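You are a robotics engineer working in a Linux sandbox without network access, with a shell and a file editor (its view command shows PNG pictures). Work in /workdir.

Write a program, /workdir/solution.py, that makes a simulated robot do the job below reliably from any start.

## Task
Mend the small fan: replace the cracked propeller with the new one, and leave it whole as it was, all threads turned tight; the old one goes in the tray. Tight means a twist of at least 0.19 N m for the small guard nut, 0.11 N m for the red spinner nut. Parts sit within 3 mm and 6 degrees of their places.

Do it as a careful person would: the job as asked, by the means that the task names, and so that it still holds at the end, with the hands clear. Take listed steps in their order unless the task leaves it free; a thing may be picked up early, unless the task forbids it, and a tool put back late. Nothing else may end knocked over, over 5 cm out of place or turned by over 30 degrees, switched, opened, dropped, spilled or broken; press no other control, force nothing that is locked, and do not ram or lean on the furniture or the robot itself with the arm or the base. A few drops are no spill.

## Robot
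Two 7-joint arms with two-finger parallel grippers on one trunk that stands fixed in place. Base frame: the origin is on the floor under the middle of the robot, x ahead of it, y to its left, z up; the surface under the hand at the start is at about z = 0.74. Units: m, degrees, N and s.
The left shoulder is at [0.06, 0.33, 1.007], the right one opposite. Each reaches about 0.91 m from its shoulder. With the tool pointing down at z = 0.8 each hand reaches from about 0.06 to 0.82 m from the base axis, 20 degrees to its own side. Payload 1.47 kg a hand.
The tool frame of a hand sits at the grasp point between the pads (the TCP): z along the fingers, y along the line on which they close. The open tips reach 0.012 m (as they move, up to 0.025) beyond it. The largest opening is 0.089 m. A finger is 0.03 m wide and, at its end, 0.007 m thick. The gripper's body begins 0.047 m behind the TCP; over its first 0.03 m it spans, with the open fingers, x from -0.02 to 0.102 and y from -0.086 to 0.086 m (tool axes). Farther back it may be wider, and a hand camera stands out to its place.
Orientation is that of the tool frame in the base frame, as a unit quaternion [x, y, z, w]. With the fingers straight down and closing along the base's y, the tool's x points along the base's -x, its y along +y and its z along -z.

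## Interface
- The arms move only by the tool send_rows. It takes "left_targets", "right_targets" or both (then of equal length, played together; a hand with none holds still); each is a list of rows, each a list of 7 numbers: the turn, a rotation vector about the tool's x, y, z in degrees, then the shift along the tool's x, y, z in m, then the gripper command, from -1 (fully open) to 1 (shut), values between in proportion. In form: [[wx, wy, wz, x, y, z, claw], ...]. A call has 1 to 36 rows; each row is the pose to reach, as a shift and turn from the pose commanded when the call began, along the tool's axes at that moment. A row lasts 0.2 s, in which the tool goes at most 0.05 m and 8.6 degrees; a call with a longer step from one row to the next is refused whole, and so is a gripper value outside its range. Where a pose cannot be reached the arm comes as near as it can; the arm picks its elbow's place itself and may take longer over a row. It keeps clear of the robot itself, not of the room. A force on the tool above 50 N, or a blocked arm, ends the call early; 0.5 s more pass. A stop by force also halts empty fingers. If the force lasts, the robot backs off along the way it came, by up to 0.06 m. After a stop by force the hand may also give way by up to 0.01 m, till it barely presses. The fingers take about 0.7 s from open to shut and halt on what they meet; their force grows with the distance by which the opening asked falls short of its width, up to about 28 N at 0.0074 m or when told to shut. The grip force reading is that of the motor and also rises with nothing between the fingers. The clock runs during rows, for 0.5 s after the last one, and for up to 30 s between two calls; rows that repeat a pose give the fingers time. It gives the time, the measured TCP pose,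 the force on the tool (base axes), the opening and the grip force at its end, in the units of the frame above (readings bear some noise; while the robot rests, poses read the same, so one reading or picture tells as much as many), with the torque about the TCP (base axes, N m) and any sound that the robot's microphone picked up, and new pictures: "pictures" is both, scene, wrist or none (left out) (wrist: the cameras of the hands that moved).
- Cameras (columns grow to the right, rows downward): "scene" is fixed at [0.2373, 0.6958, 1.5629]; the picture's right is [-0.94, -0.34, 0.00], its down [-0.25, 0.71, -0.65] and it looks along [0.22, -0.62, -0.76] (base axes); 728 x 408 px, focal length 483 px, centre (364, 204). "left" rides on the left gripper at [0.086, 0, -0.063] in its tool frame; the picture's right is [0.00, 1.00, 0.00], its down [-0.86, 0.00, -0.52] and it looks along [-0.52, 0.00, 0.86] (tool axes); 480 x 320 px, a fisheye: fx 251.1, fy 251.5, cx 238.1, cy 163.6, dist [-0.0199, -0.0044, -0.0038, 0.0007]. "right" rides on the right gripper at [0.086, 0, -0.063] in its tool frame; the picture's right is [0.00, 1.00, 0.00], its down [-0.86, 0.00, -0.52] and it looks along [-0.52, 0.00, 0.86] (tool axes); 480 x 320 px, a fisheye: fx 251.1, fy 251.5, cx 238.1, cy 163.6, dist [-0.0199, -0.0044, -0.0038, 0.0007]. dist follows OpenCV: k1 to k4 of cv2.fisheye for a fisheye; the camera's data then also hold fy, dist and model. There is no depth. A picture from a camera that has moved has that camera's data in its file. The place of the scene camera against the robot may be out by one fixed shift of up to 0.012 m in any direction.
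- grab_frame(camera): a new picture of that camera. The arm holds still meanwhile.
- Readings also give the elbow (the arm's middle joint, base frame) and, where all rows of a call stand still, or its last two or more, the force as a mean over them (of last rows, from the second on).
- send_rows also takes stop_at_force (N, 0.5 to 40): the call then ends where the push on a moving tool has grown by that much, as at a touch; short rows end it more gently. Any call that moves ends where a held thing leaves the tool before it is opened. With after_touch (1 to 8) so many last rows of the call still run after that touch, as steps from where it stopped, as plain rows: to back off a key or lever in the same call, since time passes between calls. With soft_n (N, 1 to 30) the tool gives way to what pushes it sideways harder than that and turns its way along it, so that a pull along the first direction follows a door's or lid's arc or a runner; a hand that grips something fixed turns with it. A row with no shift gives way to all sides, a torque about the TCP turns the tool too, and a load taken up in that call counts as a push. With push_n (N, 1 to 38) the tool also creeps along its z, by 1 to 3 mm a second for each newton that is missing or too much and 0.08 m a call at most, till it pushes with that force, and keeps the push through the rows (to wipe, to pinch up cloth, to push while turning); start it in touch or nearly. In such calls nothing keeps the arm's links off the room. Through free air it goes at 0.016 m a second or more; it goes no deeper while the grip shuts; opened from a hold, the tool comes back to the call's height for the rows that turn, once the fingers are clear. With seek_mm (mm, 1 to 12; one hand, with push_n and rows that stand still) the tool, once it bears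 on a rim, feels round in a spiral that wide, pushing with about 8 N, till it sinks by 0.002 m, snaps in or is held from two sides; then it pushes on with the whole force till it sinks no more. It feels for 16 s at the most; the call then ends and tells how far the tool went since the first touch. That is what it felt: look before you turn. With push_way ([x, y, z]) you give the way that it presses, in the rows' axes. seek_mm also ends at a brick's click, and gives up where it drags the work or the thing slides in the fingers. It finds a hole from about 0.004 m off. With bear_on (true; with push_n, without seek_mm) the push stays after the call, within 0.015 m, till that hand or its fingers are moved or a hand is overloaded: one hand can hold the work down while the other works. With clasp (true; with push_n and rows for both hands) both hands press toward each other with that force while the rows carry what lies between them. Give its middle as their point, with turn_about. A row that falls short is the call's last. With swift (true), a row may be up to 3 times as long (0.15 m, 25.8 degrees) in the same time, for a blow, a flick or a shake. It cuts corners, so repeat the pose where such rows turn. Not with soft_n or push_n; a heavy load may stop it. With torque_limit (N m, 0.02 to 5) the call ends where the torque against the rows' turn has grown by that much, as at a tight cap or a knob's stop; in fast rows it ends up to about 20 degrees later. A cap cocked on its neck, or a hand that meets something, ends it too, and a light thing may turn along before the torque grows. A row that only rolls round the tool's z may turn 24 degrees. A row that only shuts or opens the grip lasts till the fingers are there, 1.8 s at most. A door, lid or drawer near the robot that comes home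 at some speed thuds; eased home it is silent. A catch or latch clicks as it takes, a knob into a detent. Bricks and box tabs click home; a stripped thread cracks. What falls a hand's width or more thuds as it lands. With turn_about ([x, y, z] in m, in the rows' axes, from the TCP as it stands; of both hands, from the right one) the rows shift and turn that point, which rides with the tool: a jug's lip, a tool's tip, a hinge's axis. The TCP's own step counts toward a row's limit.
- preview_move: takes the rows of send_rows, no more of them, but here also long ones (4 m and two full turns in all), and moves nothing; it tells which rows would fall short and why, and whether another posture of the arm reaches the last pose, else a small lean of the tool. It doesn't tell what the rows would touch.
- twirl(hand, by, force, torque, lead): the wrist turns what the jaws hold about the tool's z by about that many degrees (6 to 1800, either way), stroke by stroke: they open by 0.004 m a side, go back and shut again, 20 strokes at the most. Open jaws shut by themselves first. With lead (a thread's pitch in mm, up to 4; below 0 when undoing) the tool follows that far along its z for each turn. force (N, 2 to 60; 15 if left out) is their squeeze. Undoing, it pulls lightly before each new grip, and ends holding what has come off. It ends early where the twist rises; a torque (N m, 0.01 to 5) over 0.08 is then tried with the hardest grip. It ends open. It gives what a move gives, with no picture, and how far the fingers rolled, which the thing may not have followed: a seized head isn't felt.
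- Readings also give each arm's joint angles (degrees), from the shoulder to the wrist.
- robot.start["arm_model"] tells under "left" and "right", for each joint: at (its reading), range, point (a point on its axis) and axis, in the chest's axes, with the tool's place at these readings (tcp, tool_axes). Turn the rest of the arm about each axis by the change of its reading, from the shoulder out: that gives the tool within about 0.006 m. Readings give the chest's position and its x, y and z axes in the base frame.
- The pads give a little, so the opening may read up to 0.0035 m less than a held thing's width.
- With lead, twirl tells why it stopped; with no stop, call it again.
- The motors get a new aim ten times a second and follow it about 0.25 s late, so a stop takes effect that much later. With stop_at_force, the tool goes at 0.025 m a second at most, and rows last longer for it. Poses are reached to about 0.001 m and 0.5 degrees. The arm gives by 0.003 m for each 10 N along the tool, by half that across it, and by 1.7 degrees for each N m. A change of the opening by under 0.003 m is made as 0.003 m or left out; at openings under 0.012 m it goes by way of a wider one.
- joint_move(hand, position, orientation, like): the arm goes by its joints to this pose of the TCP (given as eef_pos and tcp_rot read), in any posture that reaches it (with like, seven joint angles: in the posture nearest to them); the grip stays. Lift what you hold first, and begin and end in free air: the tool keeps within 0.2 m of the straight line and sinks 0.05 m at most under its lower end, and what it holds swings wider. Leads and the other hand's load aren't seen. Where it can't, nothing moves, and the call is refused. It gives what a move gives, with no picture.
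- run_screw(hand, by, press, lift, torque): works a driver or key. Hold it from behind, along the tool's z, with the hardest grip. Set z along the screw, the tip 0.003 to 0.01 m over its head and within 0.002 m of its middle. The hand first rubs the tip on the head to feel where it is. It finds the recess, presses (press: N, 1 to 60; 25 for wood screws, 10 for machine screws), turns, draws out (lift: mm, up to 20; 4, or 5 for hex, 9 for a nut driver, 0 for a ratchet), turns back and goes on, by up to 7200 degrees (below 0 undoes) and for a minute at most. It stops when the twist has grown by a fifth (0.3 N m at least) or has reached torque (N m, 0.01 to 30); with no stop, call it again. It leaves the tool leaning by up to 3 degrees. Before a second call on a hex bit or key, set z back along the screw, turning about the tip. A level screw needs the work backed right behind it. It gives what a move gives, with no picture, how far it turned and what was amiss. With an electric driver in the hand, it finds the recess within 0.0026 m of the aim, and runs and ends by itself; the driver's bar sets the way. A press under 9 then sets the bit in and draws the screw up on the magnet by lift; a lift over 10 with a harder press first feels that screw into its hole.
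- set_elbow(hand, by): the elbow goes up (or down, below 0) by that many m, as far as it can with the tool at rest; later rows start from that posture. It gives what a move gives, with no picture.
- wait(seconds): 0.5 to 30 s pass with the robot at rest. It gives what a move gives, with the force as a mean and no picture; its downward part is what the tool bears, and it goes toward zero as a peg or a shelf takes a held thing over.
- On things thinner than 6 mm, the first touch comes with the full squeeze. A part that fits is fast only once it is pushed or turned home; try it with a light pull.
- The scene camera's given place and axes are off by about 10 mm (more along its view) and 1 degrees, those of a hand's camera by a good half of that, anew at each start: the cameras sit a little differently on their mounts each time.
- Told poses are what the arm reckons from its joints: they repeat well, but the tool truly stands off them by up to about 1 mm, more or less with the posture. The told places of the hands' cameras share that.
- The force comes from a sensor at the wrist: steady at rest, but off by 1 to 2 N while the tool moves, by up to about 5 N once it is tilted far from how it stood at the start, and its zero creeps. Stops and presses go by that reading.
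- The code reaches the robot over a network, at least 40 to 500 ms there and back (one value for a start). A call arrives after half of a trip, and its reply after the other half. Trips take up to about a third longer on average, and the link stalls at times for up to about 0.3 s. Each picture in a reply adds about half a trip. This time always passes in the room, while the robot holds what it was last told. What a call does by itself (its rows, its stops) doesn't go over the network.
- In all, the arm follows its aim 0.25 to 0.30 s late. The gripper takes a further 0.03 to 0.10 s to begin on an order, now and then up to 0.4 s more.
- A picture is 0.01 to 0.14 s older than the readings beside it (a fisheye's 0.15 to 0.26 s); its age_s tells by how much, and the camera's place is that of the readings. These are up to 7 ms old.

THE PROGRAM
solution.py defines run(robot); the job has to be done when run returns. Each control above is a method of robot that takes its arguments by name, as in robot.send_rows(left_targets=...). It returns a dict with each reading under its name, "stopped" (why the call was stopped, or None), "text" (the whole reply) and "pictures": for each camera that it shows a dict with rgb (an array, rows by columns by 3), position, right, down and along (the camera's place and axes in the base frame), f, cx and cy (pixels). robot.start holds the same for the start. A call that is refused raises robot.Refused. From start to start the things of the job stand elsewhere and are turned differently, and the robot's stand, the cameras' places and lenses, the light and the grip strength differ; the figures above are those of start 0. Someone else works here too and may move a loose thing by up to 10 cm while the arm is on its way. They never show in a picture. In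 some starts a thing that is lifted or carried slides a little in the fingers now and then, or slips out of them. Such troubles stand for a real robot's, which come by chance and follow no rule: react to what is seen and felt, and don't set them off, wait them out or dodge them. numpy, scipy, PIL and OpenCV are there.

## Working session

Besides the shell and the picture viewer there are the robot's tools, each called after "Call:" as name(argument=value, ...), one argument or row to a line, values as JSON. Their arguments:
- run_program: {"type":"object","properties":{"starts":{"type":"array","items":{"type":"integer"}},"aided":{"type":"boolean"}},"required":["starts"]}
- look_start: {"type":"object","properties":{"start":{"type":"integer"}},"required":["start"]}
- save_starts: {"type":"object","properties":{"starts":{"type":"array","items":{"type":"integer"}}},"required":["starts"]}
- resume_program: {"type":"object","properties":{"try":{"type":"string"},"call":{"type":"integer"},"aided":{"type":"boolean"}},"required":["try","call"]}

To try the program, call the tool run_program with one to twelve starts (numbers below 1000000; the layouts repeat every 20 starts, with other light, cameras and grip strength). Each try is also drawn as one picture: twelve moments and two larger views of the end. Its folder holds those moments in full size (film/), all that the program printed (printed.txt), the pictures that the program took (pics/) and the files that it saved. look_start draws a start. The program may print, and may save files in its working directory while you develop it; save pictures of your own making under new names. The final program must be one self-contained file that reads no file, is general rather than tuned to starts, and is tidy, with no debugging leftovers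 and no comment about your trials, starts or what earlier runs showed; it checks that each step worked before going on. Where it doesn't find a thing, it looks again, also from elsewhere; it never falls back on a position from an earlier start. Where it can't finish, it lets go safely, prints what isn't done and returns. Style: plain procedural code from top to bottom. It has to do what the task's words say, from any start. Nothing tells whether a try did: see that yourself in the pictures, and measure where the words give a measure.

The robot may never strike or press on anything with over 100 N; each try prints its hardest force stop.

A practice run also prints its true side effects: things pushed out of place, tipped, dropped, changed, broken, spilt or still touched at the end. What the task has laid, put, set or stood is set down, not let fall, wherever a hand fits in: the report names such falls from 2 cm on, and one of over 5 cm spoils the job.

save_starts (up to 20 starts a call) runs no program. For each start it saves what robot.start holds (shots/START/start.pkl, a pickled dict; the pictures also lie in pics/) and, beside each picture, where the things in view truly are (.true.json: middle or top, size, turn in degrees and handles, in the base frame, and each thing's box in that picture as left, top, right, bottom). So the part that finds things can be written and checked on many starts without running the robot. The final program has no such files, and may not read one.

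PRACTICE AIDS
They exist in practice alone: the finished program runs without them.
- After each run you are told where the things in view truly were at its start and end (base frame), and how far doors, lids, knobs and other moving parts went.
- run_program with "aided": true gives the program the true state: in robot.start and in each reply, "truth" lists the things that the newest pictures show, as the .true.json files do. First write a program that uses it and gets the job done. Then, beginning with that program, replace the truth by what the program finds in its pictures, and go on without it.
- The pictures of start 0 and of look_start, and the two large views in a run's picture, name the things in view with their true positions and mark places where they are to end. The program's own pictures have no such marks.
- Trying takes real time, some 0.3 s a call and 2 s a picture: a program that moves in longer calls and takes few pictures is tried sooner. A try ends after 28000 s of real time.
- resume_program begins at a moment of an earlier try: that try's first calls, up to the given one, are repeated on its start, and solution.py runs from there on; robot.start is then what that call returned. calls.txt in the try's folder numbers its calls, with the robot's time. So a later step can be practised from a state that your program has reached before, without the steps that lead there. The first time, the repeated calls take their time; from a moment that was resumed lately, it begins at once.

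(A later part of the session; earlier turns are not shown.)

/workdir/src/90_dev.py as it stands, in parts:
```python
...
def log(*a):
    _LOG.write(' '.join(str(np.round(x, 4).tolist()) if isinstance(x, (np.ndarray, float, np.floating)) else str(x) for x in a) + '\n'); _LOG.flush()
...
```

```bash
cd /workdir; cat > dev/lg.sh <<'E'
#!/bin/bash
# lg.sh RUN from to : compact log
awk -v a=$2 -v b=$3 '/^#/{n=substr($1,2)+0} n>=a&&n<=b' /workdir/runs/$1/log.txt | sed -e 's/travel\/move/tm/; s/\/shift//; s/stopped in row \([0-9]*\) ([a-z]* hand): /r\1 /; s/, / /g; s/0\.\([0-9][0-9][0-9]\)/.\1/g; s/  / /g' | cut -c1-${4:-200}
E
chmod +x dev/lg.sh; dev/lg.sh 015_start21 56 200 | grep -v "survey\|rest"
```

```text
#56 t89.5 R park_pin/grip_pin/move p [.6357 .0306 .9218] fac 0.0 tilt 0.4 F [-0.2 -0.2 0.1] Tz 0.0 w .0205 J7 23 
#57 t91.3 R park_pin/grip_pin/lower/<genexpr> p [.6351 .0301 .9063] fac 0.0 tilt 0.4 F [-0.1 0.1 0.0] Tz 0.0 w .0205 J7 22 
#58 t92.9 R park_pin/grip_pin/lower/<genexpr> p [.6358 .0314 .901] fac 0.0 tilt 0.4 F [0.4 0.1 2.8] Tz 0.01 w .0205 J7 22 
#59 t93.9 R park_pin/grip_pin/set_fingers p [.6366 .0301 .9014] fac -0.1 tilt 0.3 F [-1.2 -2.3 3.4] Tz 0.01 w .0149 J7 22 
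#60 t96.2 R park_pin/<genexpr> p [.6351 .0309 .9209] fac -0.1 tilt 0.5 F [0.1 -0.5 -0.4] Tz -0.01 w .0149 J7 23 ['heard: pop']
#61 t101.8 R park_pin/insert_pin/view_from/tm p [.3471 -.1215 .8378] fac -89.8 tilt 0.4 F [-0.1 -0.1 0.1] Tz 0.01 w .0149 J7 134 
#62 pic p021 right park_pin/insert_pin/view_from/look
#63 t103.1 R park_pin/insert_pin/move p [.3438 -.1574 .8083] fac -90.0 tilt 0.4 F [-0.1 0.0 0.3] Tz 0.0 w .0149 J7 132 
#64 t104.5 R park_pin/insert_pin/feel_into/lower/<genexpr> p [.3431 -.1575 .8005] fac -90.0 tilt 0.4 F [-0.5 -0.1 0.2] Tz 0.0 w .0149 J7 131 
#65 t107.6 R park_pin/insert_pin/feel_into/lower/<genexpr> p [.3434 -.1573 .7886] fac -90.0 tilt 0.4 F [-0.1 -0.2 0.3] Tz 0.0 w .0149 J7 128 
#66 t109.1 R park_pin/touch/<genexpr> p [.3437 -.1575 .7841] fac -90.0 tilt 0.4 F [-0.2 -0.1 0.1] Tz 0.01 w .0149 J7 127 ['r5 TOUCH']
#67 t110.1 R park_pin/let_go/set_fingers p [.3437 -.1575 .7841] fac -90.0 tilt 0.4 F [-0.2 -0.3 0.0] Tz 0.01 w .0297 J7 127 
#68 t111.7 R park_pin/let_go/<genexpr> p [.3434 -.1579 .8342] fac -89.9 tilt 0.5 F [-0.1 -0.1 0.2] Tz 0.0 w .0297 J7 134 
#69 pic p022 right park_pin/look
#70 t112.8 R park_pin/grip_pin/set_fingers p [.3433 -.158 .834] fac -90.0 tilt 0.3 F [-0.2 -0.2 0.3] Tz 0.0 w .0208 J7 134 
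#71 t117.9 R park_pin/grip_pin/view_from/tm p [.4157 .0083 .9892] fac 40.5 tilt 0.6 F [0.1 -0.5 0.2] Tz -0.02 w .0208 J7 -1 
#72 t121.3 R park_pin/grip_pin/view_from/tm p [.4587 .1109 .966] fac 119.9 tilt 0.2 F [-0.2 -0.3 0.1] Tz 0.0 w .0208 J7 -83 
#73 pic p023 right park_pin/grip_pin/view_from/look
#74 t122.7 R park_pin/grip_pin/move p [.4381 .1443 .9215] fac 119.9 tilt 0.2 F [-0.1 -0.4 0.2] Tz 0.0 w .0208 J7 -80 
#75 t124.5 R park_pin/grip_pin/lower/<genexpr> p [.4382 .1446 .907] fac 119.9 tilt 0.2 F [-0.3 -0.4 0.4] Tz 0.0 w .0208 J7 -81 
#76 t126.2 R park_pin/grip_pin/lower/<genexpr> p [.4384 .1447 .9012] fac 119.9 tilt 0.2 F [-0.3 -0.5 0.7] Tz 0.0 w .0208 J7 -81 ['r5 TOUCH']
#77 t127.2 R park_pin/grip_pin/set_fingers p [.4382 .1446 .9014] fac 119.9 tilt 0.3 F [-1.0 -0.9 0.9] Tz -0.02 w .0149 J7 -81 
#78 t129.4 R park_pin/<genexpr> p [.4385 .144 .9253] fac 119.9 tilt 0.2 F [-0.4 -0.4 0.2] Tz 0.0 w .0149 J7 -80 ['heard: pop']
#79 t133.7 R park_pin/insert_pin/view_from/tm p [.345 -.2142 .8392] fac 90.0 tilt 0.2 F [-0.4 -0.1 0.3] Tz 0.0 w .0149 J7 -43 
#80 pic p024 right park_pin/insert_pin/view_from/look
#81 t135.2 R park_pin/insert_pin/move p [.3446 -.1803 .809] fac 90.0 tilt 0.2 F [-0.2 -0.3 0.3] Tz 0.0 w .0149 J7 -43 
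#82 t136.6 R park_pin/insert_pin/feel_into/lower/<genexpr> p [.3446 -.1808 .8002] fac 90.0 tilt 0.2 F [-0.4 -0.4 0.3] Tz 0.0 w .0149 J7 -45 
#83 t139.7 R park_pin/insert_pin/feel_into/lower/<genexpr> p [.3438 -.1803 .7892] fac 90.0 tilt 0.2 F [-0.4 -0.3 0.5] Tz 0.0 w .0149 J7 -47 
#84 t141.1 R park_pin/touch/<genexpr> p [.3441 -.1804 .7852] fac 90.0 tilt 0.2 F [-0.5 -0.2 0.4] Tz -0.01 w .0149 J7 -48 ['r4 TOUCH']
#85 t142.1 R park_pin/let_go/set_fingers p [.3441 -.1805 .7852] fac 89.9 tilt 0.2 F [-0.5 -0.5 0.4] Tz -0.01 w .0297 J7 -48 
#86 t143.7 R park_pin/let_go/<genexpr> p [.344 -.1806 .8353] fac 90.0 tilt 0.2 F [-0.5 -0.3 0.2] Tz -0.01 w .0297 J7 -42 
#87 pic p025 right park_pin/look
#88 t144.8 R park_pin/grip_pin/set_fingers p [.344 -.1807 .8353] fac 90.0 tilt 0.2 F [-0.5 -0.5 0.1] Tz 0.0 w .0208 J7 -42 
#89 t149.9 R park_pin/grip_pin/view_from/tm p [.4143 -.0976 .9889] fac -40.2 tilt 0.2 F [-0.2 -0.7 0.3] Tz 0.0 w .0208 J7 76 
#90 t153.3 R park_pin/grip_pin/view_from/tm p [.4582 -.0501 .9666] fac -120.0 tilt 0.1 F [-0.6 -0.2 0.5] Tz -0.01 w .0208 J7 154 
#91 pic p026 right park_pin/grip_pin/view_from/look
#92 t154.6 R park_pin/grip_pin/move p [.4381 -.0829 .9213] fac -120.0 tilt 0.1 F [-0.5 -0.3 0.3] Tz 0.0 w .0208 J7 153 
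#93 t156.4 R park_pin/grip_pin/lower/<genexpr> p [.4387 -.0826 .907] fac -120.0 tilt 0.1 F [-0.3 -0.2 0.1] Tz 0.0 w .0208 J7 152 
#94 t158.1 R park_pin/grip_pin/lower/<genexpr> p [.4388 -.0839 .9012] fac -119.9 tilt 0.1 F [-0.6 -0.4 0.8] Tz -0.01 w .0208 J7 152 ['r5 TOUCH']
#95 t159.1 R park_pin/grip_pin/set_fingers p [.4387 -.0837 .9014] fac -119.9 tilt 0.1 F [-0.8 0.0 0.8] Tz 0.01 w .0149 J7 152 
#96 t161.3 R park_pin/<genexpr> p [.439 -.0837 .9259] fac -120.0 tilt 0.2 F [-0.6 -0.4 0.0] Tz -0.01 w .0149 J7 153 ['heard: pop']
#97 t164.4 R park_pin/insert_pin/view_from/tm p [.3447 -.1856 .8388] fac -90.1 tilt 0.3 F [-0.3 -0.5 0.3] Tz 0.0 w .0149 J7 124 
#98 pic p027 right park_pin/insert_pin/view_from/look
#99 t165.7 R park_pin/insert_pin/move p [.3447 -.2202 .8088] fac -90.2 tilt 0.2 F [-0.4 -0.1 0.3] Tz 0.0 w .0149 J7 119 
#100 t167.1 R park_pin/insert_pin/feel_into/lower/<genexpr> p [.3447 -.2202 .7999] fac -90.2 tilt 0.2 F [-0.2 -0.6 0.2] Tz 0.0 w .0149 J7 119 
#101 t169.5 R park_pin/insert_pin/feel_into/lower/<genexpr> p [.3443 -.2205 .7944] fac -90.2 tilt 0.0 F [-0.2 -0.5 0.4] Tz 0.0 w .0149 J7 118 ['r9 TOUCH']
#102 t172.5 R park_pin/insert_pin/feel_into/<genexpr> p [.3445 -.2214 .789] fac -90.2 tilt 0.2 F [-0.2 -0.2 0.4] Tz 0.0 w .0149 J7 118 
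#103 t174.1 R park_pin/touch/<genexpr> p [.3447 -.2213 .7841] fac -90.2 tilt 0.2 F [-0.3 -0.4 0.1] Tz 0.0 w .0149 J7 117 ['r5 TOUCH']
#104 t175.1 R park_pin/let_go/set_fingers p [.3448 -.2213 .7841] fac -90.2 tilt 0.2 F [-0.2 -0.5 0.3] Tz 0.0 w .0297 J7 117 
#105 t176.8 R park_pin/let_go/<genexpr> p [.3444 -.2215 .8341] fac -90.2 tilt 0.2 F [-0.5 -0.5 0.1] Tz -0.01 w .0297 J7 120 
#106 pic p028 right park_pin/look
PRINT t=176.8 done: pins out
PRINT t=192.6 done: room .161
#115 t194.0 L pick/set_fingers p [.4747 .4104 1.1191] fac -89.9 tilt 0.3 F [0.2 0.0 -0.1] Tz 0.01 w 0.05 J7 -112 
#116 t197.2 L pick/view_from/tm p [.5003 .0394 .991] fac -59.8 tilt 0.3 F [0.1 0.1 -0.1] Tz 0.02 w 0.05 J7 -52 
#117 pic p032 left pick/view_from/look
#118 t198.1 L pick/move p [.5056 .0316 .9685] fac -59.7 tilt 0.2 F [0.3 0.1 0.1] Tz 0.03 w 0.05 J7 -52 
#119 t200.3 L pick/grip/lower/<genexpr> p [.5046 .0303 .9453] fac -59.8 tilt 0.3 F [-0.1 -0.1 0.1] Tz 0.01 w 0.05 J7 -52 
#120 t201.5 L pick/grip/lower/<genexpr> p [.5057 .0312 .9415] fac -59.8 tilt 0.2 F [0.3 -0.3 -0.1] Tz 0.01 w 0.05 J7 -53 
#121 t202.7 L pick/grip/set_fingers p [.5049 .0313 .9411] fac -60.3 tilt 0.3 F [-0.2 -0.3 0.1] Tz 0.0 w .0397 J7 -53 
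#122 pic p033 left pick/look
#123 t204.2 L shift/<genexpr> p [.5052 .0309 .9557] fac -60.3 tilt 0.3 F [0.1 -0.2 -1.5] Tz 0.02 w .0397 J7 -53 
#124 t209.2 L set_down/carry/tm p [.4258 .5206 .9226] fac -59.9 tilt 0.4 F [0.3 0.0 -1.4] Tz 0.02 w .0392 J7 -97 
#125 t210.9 L set_down/carry/tm p [.4259 .5197 .8322] fac -59.7 tilt 0.1 F [0.0 0.0 -1.4] Tz 0.03 w .0392 J7 -84 
#126 t213.2 L set_down/touch/<genexpr> p [.4259 .5196 .8167] fac -59.9 tilt 0.1 F [0.0 -0.4 0.8] Tz -0.01 w .0392 J7 -79 ['r9 TOUCH']
#127 t214.2 L set_down/let_go/set_fingers p [.426 .5197 .8167] fac -59.9 tilt 0.1 F [0.2 0.1 -0.3] Tz 0.02 w .0497 J7 -79 
#128 t215.4 L set_down/let_go/<genexpr> p [.4254 .5196 .8517] fac -59.9 tilt 0.1 F [0.1 0.2 -0.2] Tz 0.02 w .0497 J7 -88 
PRINT t=215.4 done: guard off
#130 t218.5 R pick/set_fingers p [.3009 -.5303 1.0888] fac -150.9 tilt 0.3 F [-0.6 -0.5 0.2] Tz -0.01 w .0416 J7 135 
#131 t223.5 R pick/view_from/tm p [.4661 -.0603 1.0047] fac 10.0 tilt 0.3 F [-0.2 -0.9 0.4] Tz 0.0 w .0416 J7 22 
#132 t225.5 R pick/view_from/tm p [.4954 .0249 .9669] fac 38.9 tilt 0.4 F [-0.5 -0.9 0.4] Tz 0.0 w .0416 J7 -7 
#133 pic p034 right pick/view_from/look
#134 t226.5 R pick/move p [.5063 .0303 .9472] fac 39.4 tilt 0.3 F [-0.4 -0.8 0.4] Tz 0.0 w .0416 J7 -9 
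#135 t229.1 R pick/grip/lower/<genexpr> p [.5056 .0317 .9199] fac 39.4 tilt 0.3 F [-0.6 -0.6 0.5] Tz 0.0 w .0416 J7 -9 
#136 t230.1 R pick/grip/lower/<genexpr> p [.5055 .032 .916] fac 39.4 tilt 0.3 F [-0.7 -0.9 0.4] Tz 0.0 w .0416 J7 -9 
#137 t231.1 R pick/grip/set_fingers p [.5058 .0315 .916] fac 39.3 tilt 0.4 F [0.4 -1.9 0.7] Tz -0.05 w .0289 J7 -9 
#138 pic p035 right pick/look
#139 t297.7 R unscrew/twirl twirl p [.504 .0306 .9186] fac -161.2 tilt 0.7 F [-0.6 -0.3 0.4] Tz 0.0 w .0435 J7 -151 ['fingers rolled: -880.0' 'strokes: 6']
#140 t360.2 R unscrew/twirl twirl p [.5043 .0307 .9221] fac -131.4 tilt 0.5 F [-0.7 -0.5 0.4] Tz 0.0 w .0435 J7 -175 ['fingers rolled: -750.0' 'strokes: 5']
#141 t405.8 R unscrew/twirl twirl p [.5045 .0305 .9295] fac -131.3 tilt 0.3 F [0.0 -0.5 0.0] Tz -0.01 w .0284 J7 -175 ['fingers rolled: -540.0' 'strokes: 4' 'stopped: it has come off its thread and is
#142 t407.0 R shift/<genexpr> p [.5046 .0301 .9441] fac -131.3 tilt 0.2 F [-0.2 -0.6 0.4] Tz -0.02 w .0284 J7 -175 
#143 t411.1 R set_down/carry/tm p [.3172 -.0827 .7869] fac -164.9 tilt 0.2 F [-0.3 -0.4 0.1] Tz 0.0 w .0284 J7 -151 
#144 t413.9 R set_down/touch/<genexpr> p [.3173 -.0822 .7651] fac -164.9 tilt 0.3 F [-0.6 -0.6 1.3] Tz -0.01 w .0284 J7 -142 ['r11 TOUCH']
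#145 t414.9 R set_down/let_go/set_fingers p [.3173 -.0823 .7651] fac -164.9 tilt 0.2 F [-0.3 -0.3 0.3] Tz -0.01 w .0416 J7 -142 
#146 t416.1 R set_down/let_go/<genexpr> p [.3174 -.0822 .8005] fac -164.9 tilt 0.3 F [-0.4 -0.4 0.1] Tz -0.01 w .0416 J7 -155 
PRINT t=416.1 done: spinner off
#153 t431.1 R view_from/tm p [.5029 .0313 1.0284] fac 119.3 tilt 0.3 F [-0.2 -0.6 0.5] Tz 0.0 w .0888 J7 -61 
#154 pic p038 right view_from/look
#155 t432.5 R set_fingers p [.503 .0311 1.0285] fac 119.3 tilt 0.3 F [-0.3 -0.4 0.4] Tz 0.0 w .0559 J7 -61 
#156 t434.3 R tm p [.5045 .0311 .9388] fac 150.5 tilt 0.3 F [-0.3 -0.6 0.5] Tz -0.01 w .0559 J7 -86 
#157 t437.1 R grip/lower/<genexpr> p [.5038 .0314 .9074] fac 150.5 tilt 0.2 F [-0.5 -0.7 0.4] Tz 0.0 w .0559 J7 -85 
#158 t438.1 R grip/lower/<genexpr> p [.5047 .0303 .9024] fac 150.5 tilt 0.2 F [-0.4 -0.6 0.4] Tz 0.0 w .0559 J7 -85 
#159 t439.7 R grip/set_fingers p [.5047 .0304 .9026] fac 150.5 tilt 0.3 F [-0.3 -0.7 0.6] Tz -0.01 w .0424 J7 -85 
#160 t442.2 R shift/<genexpr> p [.5043 .0307 .953] fac 150.3 tilt 0.2 F [-0.5 -0.7 -0.2] Tz -0.01 w .0424 J7 -87 
#161 t446.8 R set_down/carry/tm p [.6581 -.2397 .8114] fac 115.0 tilt 0.2 F [-0.6 -0.5 0.0] Tz -0.01 w .0424 J7 -80 
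#162 t449.7 R set_down/touch/<genexpr> p [.6588 -.2392 .7897] fac 115.0 tilt 0.2 F [-0.2 -0.6 0.8] Tz 0.0 w .0424 J7 -79 ['r12 TOUCH']
#163 t450.7 R set_down/let_go/set_fingers p [.6587 -.2391 .7896] fac 115.0 tilt 0.2 F [-0.3 -0.5 0.6] Tz 0.0 w .0559 J7 -79 
#164 t451.9 R set_down/let_go/<genexpr> p [.6582 -.2397 .8244] fac 114.9 tilt 0.2 F [-0.7 -0.5 0.2] Tz -0.01 w .0559 J7 -81 
PRINT t=451.9 done: old propeller in tray 3.3774
#165 t453.0 R set_fingers p [.6582 -.2394 .8247] fac 115.0 tilt 0.2 F [-0.5 -0.5 0.2] Tz -0.01 w .0621 J7 -81 
#166 t456.6 R tm p [.5035 .0304 .8883] fac 69.4 tilt 0.2 F [-0.4 -0.5 0.1] Tz -0.01 w .0621 J7 -9 
#167 t459.0 R grip/lower/<genexpr> p [.5048 .0307 .8638] fac 69.4 tilt 0.2 F [-0.6 -0.5 0.4] Tz 0.0 w .0621 J7 -8 
#168 t460.1 R grip/lower/<genexpr> p [.5037 .0307 .8584] fac 69.4 tilt 0.2 F [-0.3 -0.6 0.4] Tz 0.0 w .0621 J7 -8 
#169 t461.8 R grip/set_fingers p [.5041 .0305 .8592] fac 69.4 tilt 0.2 F [-0.7 -3.2 1.1] Tz 0.03 w .0481 J7 -8 
#170 t473.5 R tighten/twirl twirl p [.504 .0306 .8592] fac 69.4 tilt 0.4 F [-0.1 0.0 0.4] Tz -0.01 w .0713 J7 -8 ['fingers rolled: 1.0' 'strokes: 2' 'stopped: the twist at the wrist rose to the torque
#171 t475.3 R probe/set_fingers p [.504 .0306 .8593] fac 69.4 tilt 0.4 F [-0.3 -0.2 0.4] Tz 0.0 w .0481 J7 -8 
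#172 t476.6 R probe p [.504 .0306 .8593] fac 69.3 tilt 0.4 F [0.0 -0.7 0.4] Tz 0.49 w .0481 J7 -8 
#173 t477.8 R probe p [.5041 .0309 .8592] fac 68.2 tilt 0.4 F [1.2 -0.1 0.3] Tz 1.01 w .0483 J7 -7 
#174 t479.0 R probe p [.5042 .0309 .8592] fac 68.2 tilt 0.4 F [1.2 0.1 0.2] Tz 0.98 w .0483 J7 -7 
#175 t480.2 R probe p [.5042 .0309 .8592] fac 68.2 tilt 0.5 F [1.3 1.9 0.4] Tz 0.83 w .0483 J7 -7 
#176 t481.2 R let_go/set_fingers p [.5042 .0302 .859] fac 67.2 tilt 0.4 F [-0.3 -0.6 0.1] Tz -0.01 w .0624 J7 -6 
#177 t483.5 R let_go/<genexpr> p [.5036 .0304 .9497] fac 67.3 tilt 0.4 F [0.0 -0.4 0.2] Tz -0.01 w .0624 J7 -11 
PRINT t=483.5 done: guard nut
#182 t493.9 L locate_propeller/view_from/tm p [.5602 .3026 .9835] fac 41.4 tilt 0.2 F [0.1 0.0 -0.1] Tz 0.04 w .0888 J7 11 
#183 pic p040 left locate_propeller/view_from/look
#186 t503.8 L locate_propeller/view_from/tm p [.5654 .331 .9832] fac 41.3 tilt 0.2 F [0.2 -0.1 -0.2] Tz 0.03 w .0888 J7 10 
#187 pic p042 left locate_propeller/view_from/look
#190 t509.1 L locate_propeller/view_from/tm p [.5439 .3094 .9823] fac 81.9 tilt 0.3 F [0.2 -0.1 0.1] Tz 0.03 w .0888 J7 46 
#191 pic p044 left locate_propeller/view_from/look
Traceback (most recent call last):
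 File "solution.py" line 1013 in run
  _real_run(_Proxy(robot))
  ~~~~~~~~~^^^^^^^^^^^^^^^
 File "solution.py" line 910 in run
  hub turn = locate_propeller(hand)
        ~~~~~~~~~~~~~~~~^^^^^^
 File "solution.py" line 842 in locate_propeller
  raise Trouble('the new propeller was not found')
<run_path>.Trouble: the new propeller was not found
```

```bash
cd /workdir; dev/lg.sh 015_start47 52 72;  dev/lg.sh 015_start47 128 140
```

```text
#52 t89.3 L park_pin/grip_pin/set_fingers p [.605 .0317 .9938] fac 91.3 tilt 0.1 F [0.2 -0.1 -0.1] Tz -0.01 w .0208 J7 95 
#53 t93.3 L park_pin/grip_pin/view_from/tm p [.6783 0.03 .9558] fac 0.0 tilt 14.3 F [0.3 0.0 -0.1] Tz -0.04 w .0208 J7 6 
#54 pic p020 left park_pin/grip_pin/view_from/look
#55 t95.0 L park_pin/grip_pin/move p [.7302 .0318 .9207] fac 0.1 tilt 14.0 F [0.5 0.1 -0.1] Tz -0.03 w .0208 J7 8 
#56 t97.0 L park_pin/grip_pin/lower/<genexpr> p [.7287 .0308 .9068] fac 0.1 tilt 14.1 F [0.2 0.0 -0.1] Tz -0.05 w .0208 J7 7 
#57 t98.5 L park_pin/grip_pin/lower/<genexpr> p [.7301 .0306 .9044] fac 0.1 tilt 14.0 F [-0.1 0.3 0.5] Tz -0.04 w .0208 J7 7 ['r4 TOUCH']
#58 t99.7 L park_pin/grip_pin/set_fingers p [.7302 .0311 .9046] fac 0.1 tilt 14.0 F [-0.1 -1.0 0.2] Tz -0.03 w .0152 J7 7 
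#59 t102.2 L park_pin/<genexpr> p [.7302 .031 .9278] fac 0.1 tilt 14.1 F [0.2 0.0 -0.2] Tz -0.03 w .0152 J7 8 ['heard: pop']
#60 t107.2 L park_pin/insert_pin/view_from/tm p [.4443 -.1056 .832] fac -89.9 tilt 14.0 F [0.2 -0.1 -0.1] Tz -0.03 w .0152 J7 -75 
#61 pic p021 left park_pin/insert_pin/view_from/look
#62 t109.0 L park_pin/insert_pin/move p [.4449 -.1511 .8129] fac -89.9 tilt 14.1 F [0.4 0.0 0.0] Tz -0.03 w .0152 J7 -72 
#63 t110.6 L park_pin/insert_pin/feel_into/lower/<genexpr> p [.4437 -.1512 .8037] fac -89.9 tilt 14.0 F [0.5 -0.2 -0.1] Tz -0.04 w .0152 J7 -73 
#64 t113.9 L park_pin/insert_pin/feel_into/lower/<genexpr> p [.445 -.1517 .7927] fac -89.9 tilt 14.0 F [0.3 -0.1 0.0] Tz -0.03 w .0152 J7 -74 
#65 t116.0 L park_pin/touch/<genexpr> p [.4452 -.1516 .7868] fac -89.9 tilt 14.0 F [0.5 -0.2 0.4] Tz -0.03 w .0152 J7 -74 ['r7 TOUCH']
#66 t117.2 L park_pin/let_go/set_fingers p [.4452 -.1516 .7867] fac -89.9 tilt 14.0 F [0.5 -0.3 0.1] Tz -0.03 w .0296 J7 -74 
#67 t119.7 L park_pin/let_go/<genexpr> p [.4445 -.1515 .8365] fac -89.9 tilt 14.0 F [0.4 0.0 -0.1] Tz -0.03 w .0296 J7 -70 
#68 pic p022 left park_pin/look
#69 t125.4 L park_pin/work_with/rest/tm p [.3017 .5295 1.0872] fac 1.1 tilt 0.1 F [0.2 -0.3 -0.1] Tz -0.01 w .0296 J7 6 
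#70 t127.0 R park_pin/grip_pin/set_fingers p [.3005 -.5307 1.087] fac -45.5 tilt 0.4 F [0.0 0.2 0.3] Tz 0.01 w .0208 J7 42 
#71 t132.2 R park_pin/grip_pin/view_from/tm p [.5468 .0824 .9922] fac 112.8 tilt 0.3 F [0.2 0.2 0.5] Tz 0.01 w .0208 J7 -86 
#72 t133.7 R park_pin/grip_pin/view_from/tm p [.5588 .1099 .9677] fac 119.7 tilt 0.1 F [0.3 0.0 0.0] Tz 0.01 w .0208 J7 -90 
#128 t240.8 L set_down/let_go/<genexpr> p [.6506 .5412 .8457] fac -60.2 tilt 0.1 F [0.1 -0.1 -0.1] Tz 0.0 w 0.05 J7 -94 
PRINT t=240.8 done: guard off
#129 t243.9 L work_with/rest/tm p [.3006 .529 1.0882] fac -40.1 tilt 0.4 F [0.2 -0.4 0.3] Tz -0.01 w 0.05 J7 -57 
#130 t245.9 R pick/set_fingers p [0.3 -.5299 1.0876] fac -145.7 tilt 0.3 F [-0.1 0.2 0.1] Tz 0.01 w .0416 J7 147 
#131 t251.1 R pick/view_from/tm p [.5713 -.0217 .9966] fac 18.5 tilt 0.4 F [0.3 -0.1 0.0] Tz 0.0 w .0416 J7 38 
#132 t252.4 R pick/view_from/tm p [.5917 .0175 0.99] fac 31.2 tilt 0.5 F [0.2 -0.2 0.2] Tz 0.01 w .0416 J7 28 ['right hand out of reach approached as far as the arm can: row 2 (row 2: joint 1 at its e
#133 pic p034 right pick/view_from/look
#134 t253.7 R pick/move p [.5936 .0183 .9851] fac 31.2 tilt 0.5 F [0.2 0.0 0.2] Tz 0.0 w .0416 J7 27 ['right hand out of reach approached as far as the arm can: row 1 (row 1: joint 1 at its end (1 is 
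#135 t254.9 R pick/grip/lower/<genexpr> p [.5947 .0177 .9854] fac 31.2 tilt 0.5 F [0.0 0.2 0.2] Tz 0.01 w .0416 J7 28 ['right hand out of reach approached as far as the arm can: row 2 (row 2: joint 1 
#136 t256.2 R pick/grip/lower/<genexpr> p [.5971 .0189 .9799] fac 30.7 tilt 1.0 F [0.5 0.1 -0.1] Tz 0.0 w .0416 J7 28 ['right hand out of reach approached as far as the arm can: row 3 (row 3: joint 1 
#137 t257.6 R pick/grip/set_fingers p [.5971 .0189 0.98] fac 30.7 tilt 1.0 F [0.5 0.1 0.0] Tz 0.01 w 0.0 J7 28 
#138 t259.0 R pick/grip/let_go/set_fingers p [.5971 .0189 0.98] fac 30.7 tilt 1.0 F [0.4 0.1 -0.1] Tz 0.01 w .0416 J7 28 
#139 t260.0 R pick/grip/let_go/<genexpr> p [.5976 .0175 .9844] fac 30.7 tilt 1.0 F [0.1 0.1 -0.1] Tz 0.01 w .0416 J7 28 ['right hand out of reach approached as far as the arm can: row 1 (row 1: joint 
Traceback (most recent call last):
 File "solution.py" line 1013 in run
  _real_run(_Proxy(robot))
  ~~~~~~~~~^^^^^^^^^^^^^^^
 File "solution.py" line 882 in run
  pick(hand SPINNER fan + up(SPINNER_FOOT + SPINNER_HEIGHT) facing_at(hand fan 180))
  ~~~~^^^^^^^^^^^^^^^^^^^^^^^^^^^^^^^^^^^^^^^^^^^^^^^^^^^^^^^^^^^^^^^^^^^^^^^^^^^^^^^^^^^
 File "solution.py" line 594 in pick
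  grip(hand thing top)
  ~~~~^^^^^^^^^^^^^^^^^^
 File "solution.py" line 568 in grip
  raise Missed(f"the fingers did not close on the {thing['name']}")
<run_path>.Missed: the fingers did not close on the spinner nut
```

```bash
cd /workdir && wc -l src/*.py && cat src/10_base.py
```

```text
  255 src/10_base.py
  104 src/20_vision.py
   69 src/30_find.py
  106 src/35_find2.py
  249 src/40_handle.py
  188 src/80_run.py
   44 src/90_dev.py
 1015 total
"""Mend the small fan: swap the cracked propeller for the new one and leave it whole and tight.

Everything is located with the two wrist cameras. Heights are found and checked by touch.
Lengths are in m, angles in degrees; the heights of parts are counted from the table top.
"""
import cv2
import numpy as np
from scipy.ndimage import map_coordinates
from scipy.optimize import least_squares
from scipy.spatial.transform import Rotation

LEFT, RIGHT = 'left', 'right'
SIDE = {LEFT: 1, RIGHT: -1}
SHOULDER = {LEFT: np.array([0.06, 0.33, 1.007]), RIGHT: np.array([0.06, -0.33, 1.007])}
FULL_OPENING = 0.089
TIP = 0.0256                # from the TCP to the tips of the nearly shut fingers
MOST_SPAN = 0.636           # from the shoulder to the wrist, the arm nearly straight
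NOMINAL_TABLE = 0.74
CLEAR = 0.25                # height at which the TCP passes over the fan

# The fan's parts.
BADGE_RADIUS, BADGE_TOP = 0.014, 0.190      # green disc on the front guard's boss
GUARD_RADIUS, GUARD_FOOT = 0.120, 0.130
PIN_CIRCLE, TAB_TOP, LUG_TOP = 0.127, 0.1345, 0.138
PIN_RADIUS, PIN_HEAD, PIN_SHANK = 0.0075, 0.014, 0.012
HOLE_RADIUS, HOLE_PITCH, BLOCK_TOP = 0.0033, 0.032, 0.016
SPINNER_RADIUS, SPINNER_HEIGHT, SPINNER_FOOT = 0.015, 0.018, 0.151
HUB_RADIUS, HUB_HEIGHT, HUB_FOOT = 0.0212, 0.034, 0.117
BORE_RADIUS, BLADE_RADIUS, SHAFT_TOP = 0.0036, 0.102, 0.162
GUARD_NUT_RADIUS, GUARD_NUT_TOP = 0.025, 0.109
TRAY_RIM = 0.030

# Round things that are gripped from above: how they look and how the fingers take them.
GUARD = dict(name='front guard', height=0.060, above=0.0115, opening=0.050, width=0.040,
             mark=('green', BADGE_RADIUS, 0.0))
SPINNER = dict(name='spinner nut', height=SPINNER_HEIGHT, above=0.0085, opening=0.042, width=0.029,
               mark=('red', SPINNER_RADIUS, SPINNER_HEIGHT))
PROPELLER = dict(name='propeller', height=HUB_HEIGHT, above=0.0135, opening=0.056, width=0.0424,
                 mark=('dark', BORE_RADIUS, 0.0))
GUARD_NUT = dict(name='guard nut', above=0.012, opening=0.062, width=0.049)

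SPINNER_TWIST, GUARD_NUT_TWIST = 0.11, 0.19     # N m, the least that counts as tight

state = {}


class Trouble(Exception):
    """A step did not work."""


class Missed(Trouble):
    """The fingers did not get the thing."""


class Slipped(Trouble):
    """The held thing is no longer between the fingers."""


# ---------------------------------------------------------------- geometry

def unit(angle):
    angle = np.radians(angle)
    return np.stack([np.cos(angle), np.sin(angle), np.zeros_like(angle)], -1)


def up(height):
    return np.array([0.0, 0.0, height])


def level(point, z):
    return np.array([point[0], point[1], z])


def apart(a, b):
    return np.linalg.norm((np.asarray(a) - b)[..., :2], axis=-1)


def bearing(vector):
    return np.degrees(np.arctan2(vector[..., 1], vector[..., 0]))


def wrap(angle, period=360):
    return (angle + period / 2) % period - period / 2


def spin(angle):
    return Rotation.from_euler('z', angle, degrees=True)


def down(facing, lean=0):
    """Fingers down, the camera on the side `facing`; with lean the fingers point to that side."""
    return spin(facing + 180) * Rotation.from_quat([0, 1, 0, 0]) * Rotation.from_euler('y', lean, degrees=True)


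def facing_of(rotation):
    return bearing(rotation.apply([0, 1, 0])) + 90


def outward(hand, point):
    return bearing(point - SHOULDER[hand])


def winding(hand, point, facing):
    """How far the wrist is wound from its stop, 0 to 360, with the camera on the side `facing`."""
    return (SIDE[hand] * (facing - outward(hand, point)) + 180) % 360


def facing_at(hand, point, wound):
    return outward(hand, point) + SIDE[hand] * (wound - 180)


def span(hand, point, rotation):
    along = rotation.apply([0, 0, 1])
    reach = point - 0.247 * along - SHOULDER[hand]
    across = reach - along * (reach @ along)
    return np.linalg.norm(reach - 0.076 * across / np.linalg.norm(across))


def within_reach(hand, point, rotation):
    """The rotation, tipped away from the shoulder as far as the arm's length asks for."""
    axis = unit(outward(hand, point) - 90)
    for tip in range(45):
        tipped = Rotation.from_rotvec(axis * tip, degrees=True) * rotation
        if span(hand, point, tipped) <= MOST_SPAN:
            break
    return tipped


# ---------------------------------------------------------------- motion

def reading(hand, name):
    return np.array(state['now'][f'{hand}_{name}'], float)


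def place(hand):
    return reading(hand, 'eef_pos')


def attitude(hand):
    return Rotation.from_quat(reading(hand, 'tcp_rot'))


def take_reply(reply):
    state['now'] = reply
    if 'left the tool' in reply['text']:
        raise Slipped('the held thing slipped out')
    return reply


def send(hand, rows, **options):
    """Play rows of turn and shift with the present gripper order; True if a guard ended them."""
    claw = 1 - 2 * state['opening'][hand] / FULL_OPENING
    rows = [[*map(float, row), claw] for row in rows]
    stopped = take_reply(state['robot'].send_rows(**{f'{hand}_targets': rows}, **options))['stopped']
    guarded = 'stop_at_force' in options or 'torque_limit' in options
    if stopped and not (guarded and 'asked' in stopped):
        raise Trouble(stopped)
    return bool(stopped)


def follow(hand, poses):
    """Play poses given in the base frame, with further rows put in where the tool turns too fast."""
    steps = [(place(hand), attitude(hand))]
    for point, rotation in poses:
        start, first = steps[-1]
        turn = (first.inv() * rotation).as_rotvec()
        count = int(np.degrees(np.linalg.norm(turn)) / 7.9) + 1
        steps += [(start + (point - start) * part, first * Rotation.from_rotvec(turn * part))
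                  for part in np.arange(1, count + 1) / count]
    for first in range(1, len(steps), 22):
        here, back = place(hand), attitude(hand).inv()
        send(hand, [[*(back * rotation).as_rotvec(degrees=True), *back.apply(point - here)]
                    for point, rotation in steps[first:first + 22]])


def wound_now(hand):
    wound = winding(hand, place(hand), facing_of(attitude(hand)))
    return wound + 360 * round((reading(hand, 'joint angles')[6] + 175 - wound) / 360)


def move(hand, *points, rotation=None, step=0.04, hold=0):
    """Go through the points; the tool turns on the longest leg, the way round that the wrist allows."""
    start, first = place(hand), attitude(hand)
    last = first if rotation is None else rotation
    facing = facing_of(first)
    turn = wrap(facing_of(last) - facing)
    if rotation is not None:
        wound = winding(hand, points[-1], facing_of(last))
        turn += SIDE[hand] * 360 * round((wound - wound_now(hand) - SIDE[hand] * turn) / 360)
    tilt = (first.inv() * spin(-turn) * last).as_rotvec(degrees=True)
    legs = list(zip([start, *points], points))
    turning = int(np.argmax([apart(a, b) for a, b in legs]))
    poses = []
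    for number, (a, b) in enumerate(legs):
        swing = np.hypot(turn, np.linalg.norm(tilt)) if number == turning else 0
        count = int(np.ceil(max(1, np.linalg.norm(b - a) / step, swing / 7.5)))
        for part in np.arange(1, count + 1) / count:
            done = np.clip(number - turning + part, 0, 1)
            point = a + (b - a) * part
            turned = spin(turn * done) * first * Rotation.from_rotvec(tilt * done, degrees=True)
            poses.append((point, within_reach(hand, point, turned)))
    follow(hand, poses + poses[-1:] * hold)


def travel(hand, point, rotation, height=CLEAR, step=0.04, hold=1):
    """Go to the point by way of the given height over the table."""
    here = place(hand)
    z = state['table'] + height
    points = [level(end, z) for end in (here, point) if end[2] < z - 0.002] if apart(here, point) > 0.01 else []
    move(hand, *points, point, rotation=rotation, step=step, hold=hold)


def shift(hand, *legs, step=0.01, **options):
    """Move along straight legs without turning; True if a guard ended the move."""
    steps = []
    for leg in legs:
        count = int(np.ceil(np.linalg.norm(leg) / step)) or 1
        steps += [attitude(hand).inv().apply(leg) / count] * count
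    return any(send(hand, [[0, 0, 0, *to] for to in np.cumsum(steps[first:first + 36], 0)], **options)
               for first in range(0, len(steps), 36))


def touch(hand, lowest, force=3.0, step=0.002):
    """Lower the TCP to `lowest` at most; True if it met something on the way."""
    return shift(hand, up(lowest - place(hand)[2]), step=step, stop_at_force=force)


def lower(hand, goal, beyond=0.0, force=3.0, step=0.002):
    """Feel down to the goal, and `beyond` it, correcting sideways on the way; True if it met something."""
    if place(hand)[2] > goal[2] + 0.008:
        way = goal + up(0.005) - place(hand)
        if shift(hand, level(way, -0.002), up(way[2] + 0.002), step=0.003, stop_at_force=force):
            return True
    way = goal - place(hand)
    return shift(hand, level(way, way[2] / 2), up(way[2] / 2 - beyond), step=step, stop_at_force=force)


def set_fingers(hand, opening):
    state['opening'][hand] = opening
    send(hand, [[0] * 6])
    return float(reading(hand, 'opening'))


def rest(hand):
    """Take the hand aside, out of the other one's way."""
    aside = np.array([0.30, SIDE[hand] * 0.53, state['table'] + 0.35])
    if apart(place(hand), aside) > 0.03:
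        travel(hand, aside, down(facing_at(hand, aside, np.clip(wound_now(hand), 40, 320))), step=0.048, hold=0)


def work_with(hand):
    rest(RIGHT if hand == LEFT else LEFT)
    return hand
```

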